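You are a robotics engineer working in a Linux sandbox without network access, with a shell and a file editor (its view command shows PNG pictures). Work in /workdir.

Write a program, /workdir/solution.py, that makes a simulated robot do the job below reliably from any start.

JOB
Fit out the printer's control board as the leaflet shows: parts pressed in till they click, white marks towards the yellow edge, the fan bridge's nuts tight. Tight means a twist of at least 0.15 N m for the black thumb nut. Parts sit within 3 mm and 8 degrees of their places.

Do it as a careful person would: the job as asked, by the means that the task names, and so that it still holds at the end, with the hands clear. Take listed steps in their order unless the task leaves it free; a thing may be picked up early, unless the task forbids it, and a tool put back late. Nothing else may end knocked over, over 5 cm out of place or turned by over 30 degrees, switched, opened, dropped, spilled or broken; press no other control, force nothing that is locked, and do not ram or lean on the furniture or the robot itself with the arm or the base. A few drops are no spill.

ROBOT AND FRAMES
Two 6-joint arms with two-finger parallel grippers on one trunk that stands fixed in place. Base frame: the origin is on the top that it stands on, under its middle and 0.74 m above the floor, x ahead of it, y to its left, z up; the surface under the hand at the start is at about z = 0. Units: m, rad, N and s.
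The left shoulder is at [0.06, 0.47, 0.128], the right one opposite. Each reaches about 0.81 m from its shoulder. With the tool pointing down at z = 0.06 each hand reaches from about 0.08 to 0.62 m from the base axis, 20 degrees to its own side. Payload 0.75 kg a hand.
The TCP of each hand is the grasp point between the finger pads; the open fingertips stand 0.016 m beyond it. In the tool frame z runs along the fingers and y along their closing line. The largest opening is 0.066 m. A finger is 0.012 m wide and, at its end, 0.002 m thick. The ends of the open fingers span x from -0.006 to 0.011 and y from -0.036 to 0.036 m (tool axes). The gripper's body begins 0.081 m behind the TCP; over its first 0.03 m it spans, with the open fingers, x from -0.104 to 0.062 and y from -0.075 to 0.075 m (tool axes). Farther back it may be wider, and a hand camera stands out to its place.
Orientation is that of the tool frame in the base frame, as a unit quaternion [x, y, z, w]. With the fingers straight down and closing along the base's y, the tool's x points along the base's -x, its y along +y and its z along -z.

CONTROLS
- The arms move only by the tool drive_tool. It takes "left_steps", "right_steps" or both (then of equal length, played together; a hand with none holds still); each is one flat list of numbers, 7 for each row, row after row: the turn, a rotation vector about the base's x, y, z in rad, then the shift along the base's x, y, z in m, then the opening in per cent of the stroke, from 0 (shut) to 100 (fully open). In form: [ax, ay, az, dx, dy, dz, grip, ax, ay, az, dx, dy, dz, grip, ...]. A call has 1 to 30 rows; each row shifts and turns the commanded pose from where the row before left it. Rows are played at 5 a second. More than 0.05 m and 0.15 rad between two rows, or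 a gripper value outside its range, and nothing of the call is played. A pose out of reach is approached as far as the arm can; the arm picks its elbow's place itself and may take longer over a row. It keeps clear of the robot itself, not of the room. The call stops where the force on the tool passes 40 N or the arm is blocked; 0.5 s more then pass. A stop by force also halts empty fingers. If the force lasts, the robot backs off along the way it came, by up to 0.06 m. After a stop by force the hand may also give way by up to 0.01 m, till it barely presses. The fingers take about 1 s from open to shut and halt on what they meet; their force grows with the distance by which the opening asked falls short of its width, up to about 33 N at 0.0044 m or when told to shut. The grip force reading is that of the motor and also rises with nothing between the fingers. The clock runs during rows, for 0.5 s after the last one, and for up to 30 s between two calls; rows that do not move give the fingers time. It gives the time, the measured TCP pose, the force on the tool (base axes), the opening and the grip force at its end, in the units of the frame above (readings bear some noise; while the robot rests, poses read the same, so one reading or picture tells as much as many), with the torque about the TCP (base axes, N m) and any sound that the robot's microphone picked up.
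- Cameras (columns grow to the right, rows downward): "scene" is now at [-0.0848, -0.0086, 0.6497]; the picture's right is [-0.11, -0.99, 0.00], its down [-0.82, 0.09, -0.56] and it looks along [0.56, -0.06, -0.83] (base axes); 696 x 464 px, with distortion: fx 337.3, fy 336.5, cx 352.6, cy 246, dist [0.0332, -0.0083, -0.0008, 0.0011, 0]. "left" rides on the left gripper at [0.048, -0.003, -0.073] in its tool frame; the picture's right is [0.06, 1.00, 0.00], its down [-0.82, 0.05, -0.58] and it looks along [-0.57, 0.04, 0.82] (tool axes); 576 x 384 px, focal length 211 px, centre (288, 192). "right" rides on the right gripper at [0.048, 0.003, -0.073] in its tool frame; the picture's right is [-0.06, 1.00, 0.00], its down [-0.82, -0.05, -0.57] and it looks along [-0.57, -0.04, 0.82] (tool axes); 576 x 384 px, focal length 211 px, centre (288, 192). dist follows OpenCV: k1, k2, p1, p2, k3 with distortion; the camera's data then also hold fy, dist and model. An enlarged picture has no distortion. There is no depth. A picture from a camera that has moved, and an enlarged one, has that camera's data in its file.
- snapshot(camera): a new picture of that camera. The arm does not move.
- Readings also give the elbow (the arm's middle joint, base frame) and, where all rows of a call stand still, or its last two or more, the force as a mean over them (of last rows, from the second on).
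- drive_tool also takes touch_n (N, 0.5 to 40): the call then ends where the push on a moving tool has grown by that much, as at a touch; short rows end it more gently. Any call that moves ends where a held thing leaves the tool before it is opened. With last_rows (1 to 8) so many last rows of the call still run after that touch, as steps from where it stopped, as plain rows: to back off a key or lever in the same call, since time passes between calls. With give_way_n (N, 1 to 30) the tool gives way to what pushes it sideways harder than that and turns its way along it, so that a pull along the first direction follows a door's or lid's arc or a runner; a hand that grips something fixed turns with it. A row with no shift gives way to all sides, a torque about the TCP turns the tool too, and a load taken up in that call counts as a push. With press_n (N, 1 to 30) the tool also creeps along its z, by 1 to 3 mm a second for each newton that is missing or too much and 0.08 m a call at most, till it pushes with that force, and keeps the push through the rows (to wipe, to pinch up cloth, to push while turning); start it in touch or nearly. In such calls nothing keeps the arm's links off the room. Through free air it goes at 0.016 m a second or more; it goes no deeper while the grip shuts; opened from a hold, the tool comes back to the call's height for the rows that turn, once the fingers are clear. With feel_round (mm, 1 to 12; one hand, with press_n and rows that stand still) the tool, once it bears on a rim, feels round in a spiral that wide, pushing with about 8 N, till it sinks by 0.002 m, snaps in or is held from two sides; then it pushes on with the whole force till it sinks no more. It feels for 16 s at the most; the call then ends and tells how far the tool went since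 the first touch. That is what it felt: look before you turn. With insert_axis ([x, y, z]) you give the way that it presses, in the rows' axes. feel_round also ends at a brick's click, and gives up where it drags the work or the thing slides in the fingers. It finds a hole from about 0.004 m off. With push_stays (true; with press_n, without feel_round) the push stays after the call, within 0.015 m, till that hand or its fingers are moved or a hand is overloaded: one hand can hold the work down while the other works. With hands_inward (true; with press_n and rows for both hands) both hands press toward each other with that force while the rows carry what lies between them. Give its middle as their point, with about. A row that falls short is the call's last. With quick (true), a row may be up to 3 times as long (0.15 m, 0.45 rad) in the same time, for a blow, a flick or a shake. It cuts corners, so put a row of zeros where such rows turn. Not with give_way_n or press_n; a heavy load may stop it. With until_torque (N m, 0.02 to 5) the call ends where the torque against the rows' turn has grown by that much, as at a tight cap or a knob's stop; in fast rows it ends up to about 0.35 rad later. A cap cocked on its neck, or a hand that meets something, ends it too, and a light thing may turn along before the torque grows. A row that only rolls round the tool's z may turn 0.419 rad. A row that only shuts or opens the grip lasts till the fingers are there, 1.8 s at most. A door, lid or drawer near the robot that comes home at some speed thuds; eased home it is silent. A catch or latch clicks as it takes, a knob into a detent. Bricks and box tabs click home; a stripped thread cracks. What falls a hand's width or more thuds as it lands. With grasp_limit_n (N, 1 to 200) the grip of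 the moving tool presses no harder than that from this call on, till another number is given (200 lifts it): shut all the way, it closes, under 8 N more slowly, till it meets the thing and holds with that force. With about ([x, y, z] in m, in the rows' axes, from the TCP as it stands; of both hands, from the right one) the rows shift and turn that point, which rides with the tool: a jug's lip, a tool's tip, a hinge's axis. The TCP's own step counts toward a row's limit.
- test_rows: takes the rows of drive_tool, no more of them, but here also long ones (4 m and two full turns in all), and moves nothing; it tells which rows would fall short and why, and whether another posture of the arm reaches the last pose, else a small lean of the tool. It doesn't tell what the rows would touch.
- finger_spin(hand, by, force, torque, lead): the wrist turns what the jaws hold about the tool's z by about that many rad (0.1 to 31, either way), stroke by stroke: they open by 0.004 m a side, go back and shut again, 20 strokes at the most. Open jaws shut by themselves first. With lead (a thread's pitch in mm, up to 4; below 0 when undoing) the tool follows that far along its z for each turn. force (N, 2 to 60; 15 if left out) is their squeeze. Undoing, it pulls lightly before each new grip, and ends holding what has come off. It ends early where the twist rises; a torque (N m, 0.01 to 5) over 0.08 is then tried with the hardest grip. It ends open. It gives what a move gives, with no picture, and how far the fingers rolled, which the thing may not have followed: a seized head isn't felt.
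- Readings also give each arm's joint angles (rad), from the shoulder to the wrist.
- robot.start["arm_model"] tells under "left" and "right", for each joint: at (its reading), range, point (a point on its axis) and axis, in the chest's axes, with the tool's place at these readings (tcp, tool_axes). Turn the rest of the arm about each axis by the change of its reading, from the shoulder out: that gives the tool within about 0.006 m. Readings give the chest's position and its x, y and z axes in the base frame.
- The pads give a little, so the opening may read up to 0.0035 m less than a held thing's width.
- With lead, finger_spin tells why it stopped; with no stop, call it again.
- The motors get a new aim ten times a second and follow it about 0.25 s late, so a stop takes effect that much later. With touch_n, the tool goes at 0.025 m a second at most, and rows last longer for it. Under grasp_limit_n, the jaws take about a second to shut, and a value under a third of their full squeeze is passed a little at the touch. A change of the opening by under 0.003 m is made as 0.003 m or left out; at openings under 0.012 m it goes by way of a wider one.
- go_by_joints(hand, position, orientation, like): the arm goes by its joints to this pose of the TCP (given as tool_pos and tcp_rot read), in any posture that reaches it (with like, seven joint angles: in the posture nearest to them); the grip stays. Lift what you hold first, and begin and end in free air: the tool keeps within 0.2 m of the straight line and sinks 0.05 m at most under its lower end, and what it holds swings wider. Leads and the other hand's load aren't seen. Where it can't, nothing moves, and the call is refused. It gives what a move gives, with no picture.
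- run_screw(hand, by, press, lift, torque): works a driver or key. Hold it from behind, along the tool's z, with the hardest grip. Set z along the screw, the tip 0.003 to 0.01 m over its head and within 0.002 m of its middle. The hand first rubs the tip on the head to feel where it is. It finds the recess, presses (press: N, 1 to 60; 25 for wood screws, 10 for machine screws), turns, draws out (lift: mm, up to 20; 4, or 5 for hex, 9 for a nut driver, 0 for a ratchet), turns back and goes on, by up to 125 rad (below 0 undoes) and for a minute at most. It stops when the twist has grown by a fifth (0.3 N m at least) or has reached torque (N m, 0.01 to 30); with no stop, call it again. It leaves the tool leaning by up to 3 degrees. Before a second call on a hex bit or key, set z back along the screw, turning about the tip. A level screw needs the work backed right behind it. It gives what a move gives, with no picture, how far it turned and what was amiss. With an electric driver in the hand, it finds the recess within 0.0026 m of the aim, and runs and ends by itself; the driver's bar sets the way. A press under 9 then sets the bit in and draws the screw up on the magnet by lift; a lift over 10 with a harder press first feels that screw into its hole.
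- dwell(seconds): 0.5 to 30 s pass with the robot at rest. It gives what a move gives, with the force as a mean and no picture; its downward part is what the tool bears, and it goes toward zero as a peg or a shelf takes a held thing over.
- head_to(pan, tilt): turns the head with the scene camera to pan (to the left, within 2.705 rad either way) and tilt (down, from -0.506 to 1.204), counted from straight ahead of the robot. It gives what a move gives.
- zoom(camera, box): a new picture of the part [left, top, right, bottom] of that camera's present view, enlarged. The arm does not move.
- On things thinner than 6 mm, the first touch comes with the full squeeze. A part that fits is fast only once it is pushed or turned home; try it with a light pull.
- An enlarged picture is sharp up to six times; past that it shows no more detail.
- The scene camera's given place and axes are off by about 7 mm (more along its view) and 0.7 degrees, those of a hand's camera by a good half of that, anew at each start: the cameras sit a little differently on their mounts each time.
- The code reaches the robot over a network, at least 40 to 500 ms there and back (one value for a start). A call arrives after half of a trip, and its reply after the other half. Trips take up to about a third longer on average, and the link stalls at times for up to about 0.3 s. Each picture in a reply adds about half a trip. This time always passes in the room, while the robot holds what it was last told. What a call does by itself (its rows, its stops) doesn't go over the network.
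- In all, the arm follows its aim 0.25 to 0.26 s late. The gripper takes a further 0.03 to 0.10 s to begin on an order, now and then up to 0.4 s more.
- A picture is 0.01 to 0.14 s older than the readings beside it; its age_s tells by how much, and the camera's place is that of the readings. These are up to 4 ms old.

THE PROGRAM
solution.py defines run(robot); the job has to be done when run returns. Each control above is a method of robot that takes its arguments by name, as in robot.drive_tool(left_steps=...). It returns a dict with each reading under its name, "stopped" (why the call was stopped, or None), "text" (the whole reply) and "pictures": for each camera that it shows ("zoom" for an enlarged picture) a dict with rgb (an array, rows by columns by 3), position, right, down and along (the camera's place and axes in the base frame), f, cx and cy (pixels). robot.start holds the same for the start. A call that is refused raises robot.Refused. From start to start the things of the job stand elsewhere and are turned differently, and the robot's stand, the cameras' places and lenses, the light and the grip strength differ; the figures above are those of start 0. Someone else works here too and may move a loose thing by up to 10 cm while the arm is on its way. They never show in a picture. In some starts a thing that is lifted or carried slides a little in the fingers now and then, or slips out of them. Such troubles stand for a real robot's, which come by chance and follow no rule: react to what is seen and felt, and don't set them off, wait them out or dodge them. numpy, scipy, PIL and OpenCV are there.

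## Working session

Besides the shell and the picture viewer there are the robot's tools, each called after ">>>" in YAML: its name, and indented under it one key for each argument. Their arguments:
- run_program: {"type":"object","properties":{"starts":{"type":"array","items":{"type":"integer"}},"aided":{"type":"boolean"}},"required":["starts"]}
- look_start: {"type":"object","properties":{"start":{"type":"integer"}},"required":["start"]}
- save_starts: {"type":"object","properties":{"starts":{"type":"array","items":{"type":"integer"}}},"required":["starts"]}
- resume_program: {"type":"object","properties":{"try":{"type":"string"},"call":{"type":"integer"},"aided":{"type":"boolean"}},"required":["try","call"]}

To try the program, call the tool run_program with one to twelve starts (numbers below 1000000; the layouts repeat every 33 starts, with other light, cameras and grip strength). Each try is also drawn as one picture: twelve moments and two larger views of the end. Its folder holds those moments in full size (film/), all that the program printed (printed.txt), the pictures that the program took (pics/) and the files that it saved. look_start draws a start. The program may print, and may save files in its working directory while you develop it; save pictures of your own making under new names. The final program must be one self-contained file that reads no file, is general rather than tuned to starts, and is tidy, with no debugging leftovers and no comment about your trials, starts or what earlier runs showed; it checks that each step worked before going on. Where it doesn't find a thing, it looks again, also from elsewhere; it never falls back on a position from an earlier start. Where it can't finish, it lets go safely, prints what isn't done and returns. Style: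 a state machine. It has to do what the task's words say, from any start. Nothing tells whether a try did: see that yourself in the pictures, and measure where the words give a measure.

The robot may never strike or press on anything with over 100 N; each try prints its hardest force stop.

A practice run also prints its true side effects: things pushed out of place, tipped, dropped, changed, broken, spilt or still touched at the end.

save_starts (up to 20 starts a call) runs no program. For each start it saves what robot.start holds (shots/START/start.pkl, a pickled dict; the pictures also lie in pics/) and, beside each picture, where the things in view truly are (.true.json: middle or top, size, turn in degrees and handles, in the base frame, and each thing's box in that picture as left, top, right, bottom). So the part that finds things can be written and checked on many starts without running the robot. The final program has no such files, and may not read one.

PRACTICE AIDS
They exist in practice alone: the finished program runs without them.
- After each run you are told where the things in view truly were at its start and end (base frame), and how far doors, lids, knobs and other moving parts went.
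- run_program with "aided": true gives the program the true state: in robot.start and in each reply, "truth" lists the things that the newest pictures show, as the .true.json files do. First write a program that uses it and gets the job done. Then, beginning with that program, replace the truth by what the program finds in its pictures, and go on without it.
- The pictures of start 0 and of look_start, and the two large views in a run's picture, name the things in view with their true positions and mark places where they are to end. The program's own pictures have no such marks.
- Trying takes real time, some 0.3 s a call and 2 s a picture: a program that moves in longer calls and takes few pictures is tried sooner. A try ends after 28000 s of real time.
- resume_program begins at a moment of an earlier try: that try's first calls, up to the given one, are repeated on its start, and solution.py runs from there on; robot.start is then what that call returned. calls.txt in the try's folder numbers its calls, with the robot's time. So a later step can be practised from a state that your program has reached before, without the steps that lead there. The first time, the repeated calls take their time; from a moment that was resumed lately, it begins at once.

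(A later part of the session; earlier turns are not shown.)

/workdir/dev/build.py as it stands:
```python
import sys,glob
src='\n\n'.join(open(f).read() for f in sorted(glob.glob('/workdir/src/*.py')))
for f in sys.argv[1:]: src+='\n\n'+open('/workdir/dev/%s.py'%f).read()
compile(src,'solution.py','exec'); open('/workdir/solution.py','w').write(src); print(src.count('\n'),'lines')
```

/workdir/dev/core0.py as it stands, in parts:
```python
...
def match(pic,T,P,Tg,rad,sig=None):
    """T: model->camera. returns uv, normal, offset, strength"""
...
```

>>> run_program:
  starts: [83,86,45,56,57,60,65,50]
  aided: true

```text
start 83: the program ran to its end; ended at 661 s after 404 calls; force stops 0; side effects: none; picture: runs/043_start83/film.png
truly, at the start (base frame, m): fan bridge middle [0.435, 0.345, 0.016], turned -90.0 degrees; blue driver module middle [0.341, 0.491, 0.009], turned 83.0 degrees; blue driver module middle [0.506, 0.369, 0.012], turned 2.0 degrees; gold driver module middle [0.354, 0.293, 0.016], turned 31.0 degrees; gold driver module middle [0.335, 0.384, 0.016], turned 178.0 degrees; red driver module middle [0.334, 0.24, 0.016], turned 111.0 degrees; processor module middle [0.3, 0.405, 0.015], turned -90.0 degrees; wireless module middle [0.313, 0.318, 0.015], turned -70.0 degrees; plug-in relay middle [0.226, 0.503, 0.008], turned 120.0 degrees; plug-in relay middle [0.226, 0.263, 0.016], turned 172.0 degrees; red fuse middle [0.314, -0.026, 0.011], turned 63.0 degrees; blue fuse middle [0.154, -0.071, 0.003], turned -147.0 degrees; yellow fuse middle [0.116, -0.256, 0.003], turned -127.0 degrees; green terminal block middle [0.063, -0.154, 0.007], turned 1.0 degrees; green terminal block middle [0.215, -0.239, 0.015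], turned 13.0 degrees; orange terminal block middle [0.309, -0.345, 0.007], turned 33.0 degrees
truly, at the end (base frame, m): fan bridge middle [0.377, 0.099, 0.103], turned -91.0 degrees; blue driver module middle [0.341, 0.491, 0.009], turned 83.0 degrees; blue driver module middle [0.506, 0.369, 0.012], turned 2.0 degrees; gold driver module middle [0.354, 0.293, 0.016], turned 31.0 degrees; gold driver module middle [0.335, 0.384, 0.016], turned 178.0 degrees; red driver module middle [0.334, 0.24, 0.016], turned 111.0 degrees; processor module middle [0.3, 0.405, 0.015], turned -90.0 degrees; wireless module middle [0.313, 0.318, 0.015], turned -70.0 degrees; plug-in relay middle [0.226, 0.503, 0.008], turned 120.0 degrees; plug-in relay middle [0.226, 0.263, 0.016], turned 173.0 degrees; red fuse middle [0.314, -0.026, 0.011], turned 64.0 degrees; blue fuse middle [0.154, -0.071, 0.003], turned -147.0 degrees; yellow fuse middle [0.116, -0.256, 0.003], turned -127.0 degrees; green terminal block middle [0.063, -0.154, 0.007], turned 1.0 degrees; green terminal block middle [0.215, -0.239, 0.015], turned 13.0 degrees; orange terminal block middle [0.309, -0.345, 0.007], turned 33.0 degrees
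put_down: the thumb nut had to be set down
put_down: the thumb nut had to be set down

start 86: the program ran to its end; ended at 542 s after 355 calls; force stops 0; side effects: none; picture: runs/043_start86/film.png
truly, at the start (base frame, m): fan bridge middle [0.435, 0.145, 0.016], turned -90.0 degrees; blue driver module middle [0.33, 0.283, 0.011], turned 74.0 degrees; blue driver module middle [0.36, 0.185, 0.02], turned -90.0 degrees; gold driver module middle [0.366, 0.031, 0.016], turned -97.0 degrees; gold driver module middle [0.33, 0.101, 0.016], turned 127.0 degrees; red driver module middle [0.493, 0.149, 0.012], turned -12.0 degrees; processor module middle [0.3, 0.205, 0.015], turned -90.0 degrees; wireless module middle [0.389, 0.131, 0.015], turned -92.0 degrees; plug-in relay middle [0.098, 0.304, 0.008], turned 47.0 degrees; plug-in relay middle [0.2, 0.176, 0.016], turned 135.0 degrees; red fuse middle [0.21, -0.284, 0.011], turned -86.0 degrees; blue fuse middle [0.366, -0.236, 0.011], turned 129.0 degrees; yellow fuse middle [0.262, -0.232, 0.011], turned -120.0 degrees; green terminal block middle [0.297, -0.468, 0.015], turned 87.0 degrees; green terminal block middle [0.194, -0.483, 0.007], turned 2.0 degrees; orange terminal block middle [0.19, -0.4, 0.013], turned -56.0 degrees
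truly, at the end (base frame, m): fan bridge middle [0.378, -0.1, 0.103], turned -90.0 degrees; blue driver module middle [0.33, 0.283, 0.011], turned 74.0 degrees; blue driver module middle [0.36, 0.185, 0.02], turned -90.0 degrees; gold driver module middle [0.366, 0.031, 0.016], turned -97.0 degrees; gold driver module middle [0.33, 0.101, 0.016], turned 127.0 degrees; red driver module middle [0.493, 0.149, 0.012], turned -10.0 degrees; processor module middle [0.3, 0.205, 0.015], turned -90.0 degrees; wireless module middle [0.389, 0.131, 0.015], turned -92.0 degrees; plug-in relay middle [0.098, 0.304, 0.008], turned 47.0 degrees; plug-in relay middle [0.2, 0.176, 0.016], turned 135.0 degrees; red fuse middle [0.21, -0.284, 0.011], turned -87.0 degrees; blue fuse middle [0.366, -0.236, 0.011], turned 130.0 degrees; yellow fuse middle [0.262, -0.231, 0.011], turned -121.0 degrees; green terminal block middle [0.297, -0.468, 0.015], turned 87.0 degrees; green terminal block middle [0.194, -0.483, 0.007], turned 2.0 degrees; orange terminal block middle [0.189, -0.4, 0.012], turned -56.0 degrees

start 45: the program ran to its end; ended at 497 s after 360 calls; force stops 0; side effects: none; picture: runs/043_start45/film.png
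truly, at the start (base frame, m): fan bridge middle [0.435, 0.145, 0.016], turned -90.0 degrees; blue driver module middle [0.372, 0.151, 0.016], turned 148.0 degrees; blue driver module middle [0.451, 0.282, 0.011], turned 101.0 degrees; gold driver module middle [0.339, 0.086, 0.016], turned 73.0 degrees; gold driver module middle [0.5, 0.162, 0.008], turned -61.0 degrees; red driver module middle [0.393, 0.283, 0.01], turned 76.0 degrees; processor module middle [0.301, 0.239, 0.015], turned 0.0 degrees; wireless module middle [0.297, 0.155, 0.015], turned 66.0 degrees; plug-in relay middle [0.124, 0.283, 0.008], turned 25.0 degrees; plug-in relay middle [0.202, 0.028, 0.016], turned 42.0 degrees; red fuse middle [0.329, -0.422, 0.011], turned 160.0 degrees; blue fuse middle [0.243, -0.458, 0.011], turned 152.0 degrees; yellow fuse middle [0.323, -0.283, 0.011], turned 111.0 degrees; green terminal block middle [0.15, -0.342, 0.007], turned 69.0 degrees; green terminal block middle [0.335, -0.369, 0.015], turned 104.0 degrees; orange terminal block middle [0.352, -0.478, 0.012], turned -14.0 degrees
truly, at the end (base frame, m): fan bridge middle [0.372, -0.095, 0.103], turned -86.0 degrees; blue driver module middle [0.372, 0.151, 0.016], turned 148.0 degrees; blue driver module middle [0.451, 0.283, 0.01], turned 99.0 degrees; gold driver module middle [0.339, 0.086, 0.016], turned 73.0 degrees; gold driver module middle [0.5, 0.162, 0.008], turned -61.0 degrees; red driver module middle [0.392, 0.283, 0.008], turned -110.0 degrees; processor module middle [0.301, 0.239, 0.015], turned 0.0 degrees; wireless module middle [0.297, 0.155, 0.015], turned 66.0 degrees; plug-in relay middle [0.124, 0.283, 0.008], turned 25.0 degrees; plug-in relay middle [0.202, 0.028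, 0.016], turned 42.0 degrees; red fuse middle [0.328, -0.422, 0.011], turned 161.0 degrees; blue fuse middle [0.243, -0.458, 0.011], turned 153.0 degrees; yellow fuse middle [0.323, -0.283, 0.011], turned 113.0 degrees; green terminal block middle [0.15, -0.342, 0.007], turned 69.0 degrees; green terminal block middle [0.334, -0.369, 0.015], turned 104.0 degrees; orange terminal block middle [0.352, -0.478, 0.012], turned -11.0 degrees

start 56: the program ran to its end; ended at 504 s after 377 calls; force stops 0; side effects: none; picture: runs/043_start56/film.png
truly, at the start (base frame, m): fan bridge middle [0.435, 0.145, 0.016], turned -90.0 degrees; blue driver module middle [0.297, 0.182, 0.016], turned -11.0 degrees; blue driver module middle [0.309, 0.286, 0.008], turned 143.0 degrees; gold driver module middle [0.341, 0.165, 0.016], turned -15.0 degrees; gold driver module middle [0.497, 0.138, 0.008], turned 170.0 degrees; red driver module middle [0.347, 0.061, 0.016], turned -175.0 degrees; processor module middle [0.361, 0.28, 0.012], turned 121.0 degrees; wireless module middle [0.524, 0.225, 0.007], turned 8.0 degrees; plug-in relay middle [0.189, 0.238, 0.015], turned -96.0 degrees; plug-in relay middle [0.107, 0.027, 0.008], turned -157.0 degrees; red fuse middle [0.365, -0.45, 0.011], turned -12.0 degrees; blue fuse middle [0.274, -0.327, 0.011], turned 133.0 degrees; yellow fuse middle [0.337, -0.302, 0.011], turned 55.0 degrees; green terminal block middle [0.06, -0.234, 0.007], turned 11.0 degrees; green terminal block middle [0.139, -0.287, 0.007], turned -180.0 degrees; orange terminal block middle [0.316, -0.226, 0.015], turned -96.0 degrees
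truly, at the end (base frame, m): fan bridge middle [0.378, -0.101, 0.103], turned -91.0 degrees; blue driver module middle [0.297, 0.182, 0.016], turned -11.0 degrees; blue driver module middle [0.309, 0.286, 0.008], turned 143.0 degrees; gold driver module middle [0.341, 0.165, 0.016], turned -15.0 degrees; gold driver module middle [0.497, 0.138, 0.008], turned 170.0 degrees; red driver module middle [0.347, 0.061, 0.016], turned -175.0 degrees; processor module middle [0.361, 0.281, 0.012], turned 120.0 degrees; wireless module middle [0.524, 0.225, 0.007], turned 8.0 degrees; plug-in relay middle [0.189, 0.238, 0.014], turned -93.0 degrees; plug-in relay middle [0.107, 0.027, 0.008], turned -157.0 degrees; red fuse middle [0.365, -0.45, 0.011], turned -12.0 degrees; blue fuse middle [0.274, -0.327, 0.011], turned 134.0 degrees; yellow fuse middle [0.337, -0.302, 0.011], turned 55.0 degrees; green terminal block middle [0.06, -0.234, 0.007], turned 11.0 degrees; green terminal block middle [0.139, -0.287, 0.007], turned -180.0 degrees; orange terminal block middle [0.316, -0.226, 0.015], turned -96.0 degrees

start 57: the program ran to its end; ended at 616 s after 419 calls; force stops 0; side effects: none; picture: runs/043_start57/film.png
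truly, at the start (base frame, m): fan bridge middle [0.435, 0.145, 0.016], turned -90.0 degrees; blue driver module middle [0.297, 0.062, 0.016], turned -159.0 degrees; blue driver module middle [0.388, 0.23, 0.016], turned 38.0 degrees; gold driver module middle [0.358, 0.291, 0.011], turned 124.0 degrees; gold driver module middle [0.346, 0.104, 0.016], turned -156.0 degrees; red driver module middle [0.328, 0.279, 0.011], turned 90.0 degrees; processor module middle [0.353, 0.16, 0.015], turned 175.0 degrees; wireless module middle [0.3, 0.125, 0.015], turned -90.0 degrees; plug-in relay middle [0.087, 0.286, 0.008], turned -156.0 degrees; plug-in relay middle [0.12, 0.035, 0.008], turned 103.0 degrees; red fuse middle [0.344, -0.271, 0.011], turned -123.0 degrees; blue fuse middle [0.063, -0.281, 0.003], turned -2.0 degrees; yellow fuse middle [0.343, -0.303, 0.011], turned -136.0 degrees; green terminal block middle [0.278, -0.343, 0.015], turned -76.0 degrees; green terminal block middle [0.275, -0.293, 0.015], turned -157.0 degrees; orange terminal block middle [0.214, -0.385, 0.015], turned -117.0 degrees
truly, at the end (base frame, m): fan bridge middle [0.376, -0.1, 0.103], turned -90.0 degrees; blue driver module middle [0.296, 0.062, 0.016], turned -159.0 degrees; blue driver module middle [0.387, 0.23, 0.016], turned 38.0 degrees; gold driver module middle [0.358, 0.291, 0.011], turned 124.0 degrees; gold driver module middle [0.345, 0.104, 0.016], turned -156.0 degrees; red driver module middle [0.328, 0.28, 0.011], turned 90.0 degrees; processor module middle [0.353, 0.16, 0.015], turned 175.0 degrees; wireless module middle [0.3, 0.125, 0.015], turned -90.0 degrees; plug-in relay middle [0.087, 0.286, 0.008], turned -156.0 degrees; plug-in relay middle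 [0.12, 0.035, 0.008], turned 103.0 degrees; red fuse middle [0.344, -0.271, 0.011], turned -123.0 degrees; blue fuse middle [0.063, -0.281, 0.003], turned -2.0 degrees; yellow fuse middle [0.343, -0.303, 0.011], turned -137.0 degrees; green terminal block middle [0.278, -0.343, 0.015], turned -76.0 degrees; green terminal block middle [0.275, -0.293, 0.015], turned -157.0 degrees; orange terminal block middle [0.213, -0.385, 0.015], turned -117.0 degrees
pick: the thumb nut is not as it was
hand_over: the thumb nut is not as it was

start 60: the program ran to its end; ended at 580 s after 417 calls; force stops 0; side effects: none; picture: runs/043_start60/film.png
truly, at the start (base frame, m): fan bridge middle [0.435, 0.145, 0.016], turned -90.0 degrees; blue driver module middle [0.301, 0.148, 0.016], turned 31.0 degrees; blue driver module middle [0.387, 0.26, 0.016], turned 87.0 degrees; gold driver module middle [0.348, 0.226, 0.016], turned -14.0 degrees; gold driver module middle [0.335, 0.29, 0.011], turned 78.0 degrees; red driver module middle [0.314, 0.089, 0.016], turned 97.0 degrees; processor module middle [0.514, 0.227, 0.007], turned 92.0 degrees; wireless module middle [0.309, 0.054, 0.015], turned 170.0 degrees; plug-in relay middle [0.177, 0.312, 0.008], turned 138.0 degrees; plug-in relay middle [0.226, 0.134, 0.016], turned 24.0 degrees; red fuse middle [0.335, -0.34, 0.011], turned -60.0 degrees; blue fuse middle [0.342, -0.411, 0.011], turned -129.0 degrees; yellow fuse middle [0.175, -0.291, 0.003], turned 45.0 degrees; green terminal block middle [0.314, -0.443, 0.015], turned 81.0 degrees; green terminal block middle [0.324, -0.532, 0.007], turned -130.0 degrees; orange terminal block middle [0.229, -0.441, 0.015], turned 105.0 degrees
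truly, at the end (base frame, m): fan bridge middle [0.38, -0.102, 0.103], turned -92.0 degrees; blue driver module middle [0.301, 0.148, 0.016], turned 31.0 degrees; blue driver module middle [0.387, 0.26, 0.016], turned 87.0 degrees; gold driver module middle [0.348, 0.227, 0.016], turned -14.0 degrees; gold driver module middle [0.335, 0.29, 0.011], turned 78.0 degrees; red driver module middle [0.314, 0.089, 0.016], turned 97.0 degrees; processor module middle [0.514, 0.227, 0.007], turned 92.0 degrees; wireless module middle [0.309, 0.054, 0.015], turned 170.0 degrees; plug-in relay middle [0.177, 0.312, 0.008], turned 138.0 degrees; plug-in relay middle [0.226, 0.134, 0.016], turned 24.0 degrees; red fuse middle [0.335, -0.339, 0.011], turned -60.0 degrees; blue fuse middle [0.342, -0.41, 0.011], turned -129.0 degrees; yellow fuse middle [0.175, -0.291, 0.003], turned 45.0 degrees; green terminal block middle [0.314, -0.443, 0.015], turned 81.0 degrees; green terminal block middle [0.324, -0.532, 0.007], turned -130.0 degrees; orange terminal block middle [0.229, -0.441, 0.015], turned 105.0 degrees
pick: the thumb nut is not where it was

start 65: the program ran to its end; ended at 500 s after 355 calls; force stops 0; side effects: none; picture: runs/043_start65/film.png
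truly, at the start (base frame, m): fan bridge middle [0.435, 0.145, 0.016], turned -90.0 degrees; blue driver module middle [0.364, 0.104, 0.016], turned 99.0 degrees; blue driver module middle [0.338, 0.263, 0.016], turned 102.0 degrees; gold driver module middle [0.324, 0.349, 0.012], turned 146.0 degrees; gold driver module middle [0.486, 0.235, 0.016], turned -94.0 degrees; red driver module middle [0.377, 0.213, 0.016], turned -107.0 degrees; processor module middle [0.306, 0.115, 0.015], turned -2.0 degrees; wireless module middle [0.302, 0.067, 0.015], turned 154.0 degrees; plug-in relay middle [0.125, 0.286, 0.008], turned 117.0 degrees; plug-in relay middle [0.255, 0.147, 0.016], turned -159.0 degrees; red fuse middle [0.371, -0.553, 0.003], turned -36.0 degrees; blue fuse middle [0.349, -0.297, 0.011], turned -171.0 degrees; yellow fuse middle [0.191, -0.342, 0.009], turned 171.0 degrees; green terminal block middle [0.357, -0.502, 0.007], turned -132.0 degrees; green terminal block middle [0.356, -0.236, 0.015], turned -119.0 degrees; orange terminal block middle [0.082, -0.292, 0.007], turned -24.0 degrees
truly, at the end (base frame, m): fan bridge middle [0.377, -0.097, 0.103], turned -88.0 degrees; blue driver module middle [0.364, 0.104, 0.016], turned 99.0 degrees; blue driver module middle [0.338, 0.263, 0.016], turned 101.0 degrees; gold driver module middle [0.324, 0.349, 0.012], turned 146.0 degrees; gold driver module middle [0.486, 0.235, 0.016], turned -94.0 degrees; red driver module middle [0.377, 0.213, 0.016], turned -107.0 degrees; processor module middle [0.306, 0.115, 0.015], turned -2.0 degrees; wireless module middle [0.302, 0.067, 0.015], turned 154.0 degrees; plug-in relay middle [0.125, 0.286, 0.008], turned 117.0 degrees; plug-in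 relay middle [0.255, 0.147, 0.016], turned -159.0 degrees; red fuse middle [0.371, -0.553, 0.003], turned -36.0 degrees; blue fuse middle [0.349, -0.297, 0.011], turned -171.0 degrees; yellow fuse middle [0.191, -0.342, 0.007], turned 180.0 degrees; green terminal block middle [0.357, -0.502, 0.007], turned -132.0 degrees; green terminal block middle [0.355, -0.236, 0.015], turned -119.0 degrees; orange terminal block middle [0.082, -0.292, 0.007], turned -24.0 degrees

start 50: the program ran to its end; ended at 596 s after 406 calls; force stops 0; side effects: none; picture: runs/043_start50/film.png
truly, at the start (base frame, m): fan bridge middle [0.435, 0.345, 0.016], turned -90.0 degrees; blue driver module middle [0.341, 0.491, 0.009], turned 83.0 degrees; blue driver module middle [0.506, 0.369, 0.012], turned 2.0 degrees; gold driver module middle [0.354, 0.293, 0.016], turned 31.0 degrees; gold driver module middle [0.335, 0.384, 0.016], turned 178.0 degrees; red driver module middle [0.334, 0.24, 0.016], turned 111.0 degrees; processor module middle [0.3, 0.405, 0.015], turned -90.0 degrees; wireless module middle [0.313, 0.318, 0.015], turned -70.0 degrees; plug-in relay middle [0.226, 0.503, 0.008], turned 120.0 degrees; plug-in relay middle [0.226, 0.263, 0.016], turned 172.0 degrees; red fuse middle [0.314, -0.026, 0.011], turned 63.0 degrees; blue fuse middle [0.154, -0.071, 0.003], turned -147.0 degrees; yellow fuse middle [0.116, -0.256, 0.003], turned -127.0 degrees; green terminal block middle [0.063, -0.154, 0.007], turned 1.0 degrees; green terminal block middle [0.215, -0.239, 0.015], turned 13.0 degrees; orange terminal block middle [0.309, -0.345, 0.007], turned 33.0 degrees
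truly, at the end (base frame, m): fan bridge middle [0.378, 0.098, 0.103], turned 89.0 degrees; blue driver module middle [0.341, 0.491, 0.009], turned 83.0 degrees; blue driver module middle [0.506, 0.369, 0.012], turned 2.0 degrees; gold driver module middle [0.354, 0.293, 0.016], turned 31.0 degrees; gold driver module middle [0.335, 0.384, 0.016], turned 178.0 degrees; red driver module middle [0.334, 0.24, 0.016], turned 111.0 degrees; processor module middle [0.3, 0.405, 0.015], turned -90.0 degrees; wireless module middle [0.313, 0.318, 0.015], turned -70.0 degrees; plug-in relay middle [0.226, 0.503, 0.008], turned 120.0 degrees; plug-in relay middle [0.226, 0.263, 0.016], turned 173.0 degrees; red fuse middle [0.314, -0.026, 0.011], turned 64.0 degrees; blue fuse middle [0.154, -0.071, 0.003], turned -147.0 degrees; yellow fuse middle [0.116, -0.256, 0.003], turned -127.0 degrees; green terminal block middle [0.063, -0.154, 0.007], turned 1.0 degrees; green terminal block middle [0.215, -0.239, 0.015], turned 13.0 degrees; orange terminal block middle [0.309, -0.345, 0.007], turned 33.0 degrees
put_down: the thumb nut had to be set down
put_down: the thumb nut had to be set down
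```

```bash
cd /workdir; cat > dev/nuts.sh <<'EOF'
#!/bin/bash
for r in /workdir/runs/$1_start*; do echo "$(basename $r): "; awk '/STATE start_nut/{w=""; z=""} /STATE tighten/{s=""} /wobble/{w=w" "$NF; n=0; on=1} /settled/{if(on){gsub(/\]/,""); z=z" "$NF($0~/False/?"F":""); on=0}} /roll 0.05/{match($0,/T [-0-9.]+/); s=s" "substr($0,RSTART+2,RLENGTH-2); e=$NF} /STATE check_nut/{printf "   elbow %s twist%s | wobble%s | dz%s\n", e,s,w,z}' $r/log.txt; done
EOF
chmod +x dev/nuts.sh; dev/nuts.sh 043
```

```text
043_start45: 
043_start50: 
043_start56: 
043_start57: 
043_start60: 
043_start65: 
043_start83: 
043_start86: awk: cmd. line:1: error: attempt to use non-function `NF' in function call
awk: cmd. line:1: error: attempt to use non-function `NF' in function call
awk: cmd. line:1: error: attempt to use non-function `NF' in function call
awk: cmd. line:1: error: attempt to use non-function `NF' in function call
awk: cmd. line:1: error: attempt to use non-function `NF' in function call
awk: cmd. line:1: error: attempt to use non-function `NF' in function call
awk: cmd. line:1: error: attempt to use non-function `NF' in function call
awk: cmd. line:1: error: attempt to use non-function `NF' in function call
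```

```bash
cd /workdir && sed -i 's/\$NF(\$0/$(NF) ""(\$0/' dev/nuts.sh; dev/nuts.sh 043
```

```text
043_start45: 
   elbow 1.53 twist 0.23 0.25 0.28 0.33 | wobble 1.7 0.4 0.2 0.1 0.1 0.2 | dz -1.45 -0.27 -0.12 0.05 0.3 1.24
   elbow 0.51 twist 0.14 0.17 0.25 0.21 0.25 0.31 0.30 | wobble 1.9 0.4 0.2 0.3 0.2 0.4 0.3 | dz 0.15F 0.26 -0.19 0.09 -0.13 2.62F -1.17
043_start50: 
   elbow 0.56 twist 0.17 0.15 0.12 0.22 0.24 0.24 0.29 0.33 | wobble 3.5 1.0 1.0 0.6 0.4 0.2 0.3 | dz 1.27 1.24 0.45 -0.12 5.18F 2.6F 2.
   elbow 1.60 twist 0.20 0.36 0.39 | wobble 1.4 0.3 0.3 0.3 0.3 0.2 | dz -0.31 -0.06 -0.14 0.04 1.34 -0.8
043_start56: 
   elbow 1.61 twist 0.19 0.25 0.30 0.36 | wobble 3.2 0.5 0.1 0.1 0.2 0.2 | dz -0.05 0.22 -0.46 0.94 0.09 1.08
   elbow 0.62 twist 0.21 0.38 0.39 | wobble 2.9 1.0 0.7 0.8 0.5 0.4 0.2 0.3 | dz 0.61 7.3F -0.93 -0.02 -0.76 -1.45 -1.6 0.87
043_start57: 
   elbow 1.62 twist 0.22 0.22 0.16 0.18 0.20 0.26 0.28 | wobble 1.9 0.3 0.3 0.3 0.2 0.2 | dz 1.07 0.41 0.2 -0.45 -1.3F 0.19F
   elbow 0.65 twist 0.20 0.36 0.41 | wobble 2.3 0.2 0.3 0.1 0.0 0.1 0.2 | dz -0.99 0.12 1.73 1.03 -0.55 0.65 0.47
043_start60: 
   elbow 1.60 twist 0.29 0.45 | wobble 2.0 0.2 0.2 0.3 0.3 0.2 | dz -0.55 0.5F 0.16 0.6 0.11 -0.83
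   elbow 0.50 twist 0.13 0.15 0.19 0.25 0.21 0.27 0.27 | wobble 2.6 0.2 0.4 0.2 0.5 0.6 0.8 | dz -1.97 0.92 -0.32 1.07 -0.21 -3.19F -1.01
043_start65: 
   elbow 1.58 twist 0.23 0.29 0.34 | wobble 2.9 0.3 0.1 0.1 0.1 0.2 | dz 0.16 -0.04 0.14 0.57 -0.02 -0.62
   elbow 0.56 twist 0.19 0.33 0.39 | wobble 1.9 0.3 0.4 0.4 0.1 0.2 0.2 | dz -1.29 4.99F 0.24 0.1 0.19 0.81 -0.42
043_start83: 
   elbow 0.59 twist 0.17 0.32 0.35 | wobble 3.6 0.9 0.5 0.2 0.2 0.0 0.2 | dz 0.58 -0.52F 0.62 0.86 -0.76 2.11F 1.58
   elbow 1.60 twist 0.14 0.17 0.22 0.26 0.21 0.26 0.31 0.33 | wobble 1.5 0.3 0.3 0.2 0.0 0.3 | dz 0.77 -0.97 -0.06F -0.54 -0.91 0.37
043_start86: 
   elbow 1.60 twist 0.10 0.14 0.20 0.24 0.25 0.30 0.32 | wobble 1.7 0.2 0.3 0.1 0.3 0.1 | dz 1.21 -0.88 -1.33 -1.2 -0.18 0.71
   elbow 0.53 twist 0.21 0.27 0.20 0.20 0.17 0.21 0.30 0.31 | wobble 2.2 0.4 0.5 0.5 0.7 0.1 0.7 | dz -1.6 0.42 0.36 0.35 -3.51F 0.67 0.36
```

```bash
cd /workdir && cp -r src bak/src_044 && python3 dev/build.py debug && wc -l solution.py src/*.py && ls runs | tail -12
```

```text
3203 lines
  3203 solution.py
   116 src/10_geometry.py
   145 src/20_shapes.py
   418 src/30_vision.py
   211 src/35_things.py
    80 src/40_kinematics.py
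   255 src/50_rig.py
    81 src/55_calibration.py
   128 src/60_room.py
    76 src/65_spots.py
   336 src/70_survey.py
   194 src/75_finder.py
   373 src/80_planner.py
   600 src/90_job.py
  6216 total
042_start84
042_start85
042_start86
043_start45
043_start50
043_start56
043_start57
043_start60
043_start65
043_start83
043_start86
test
```

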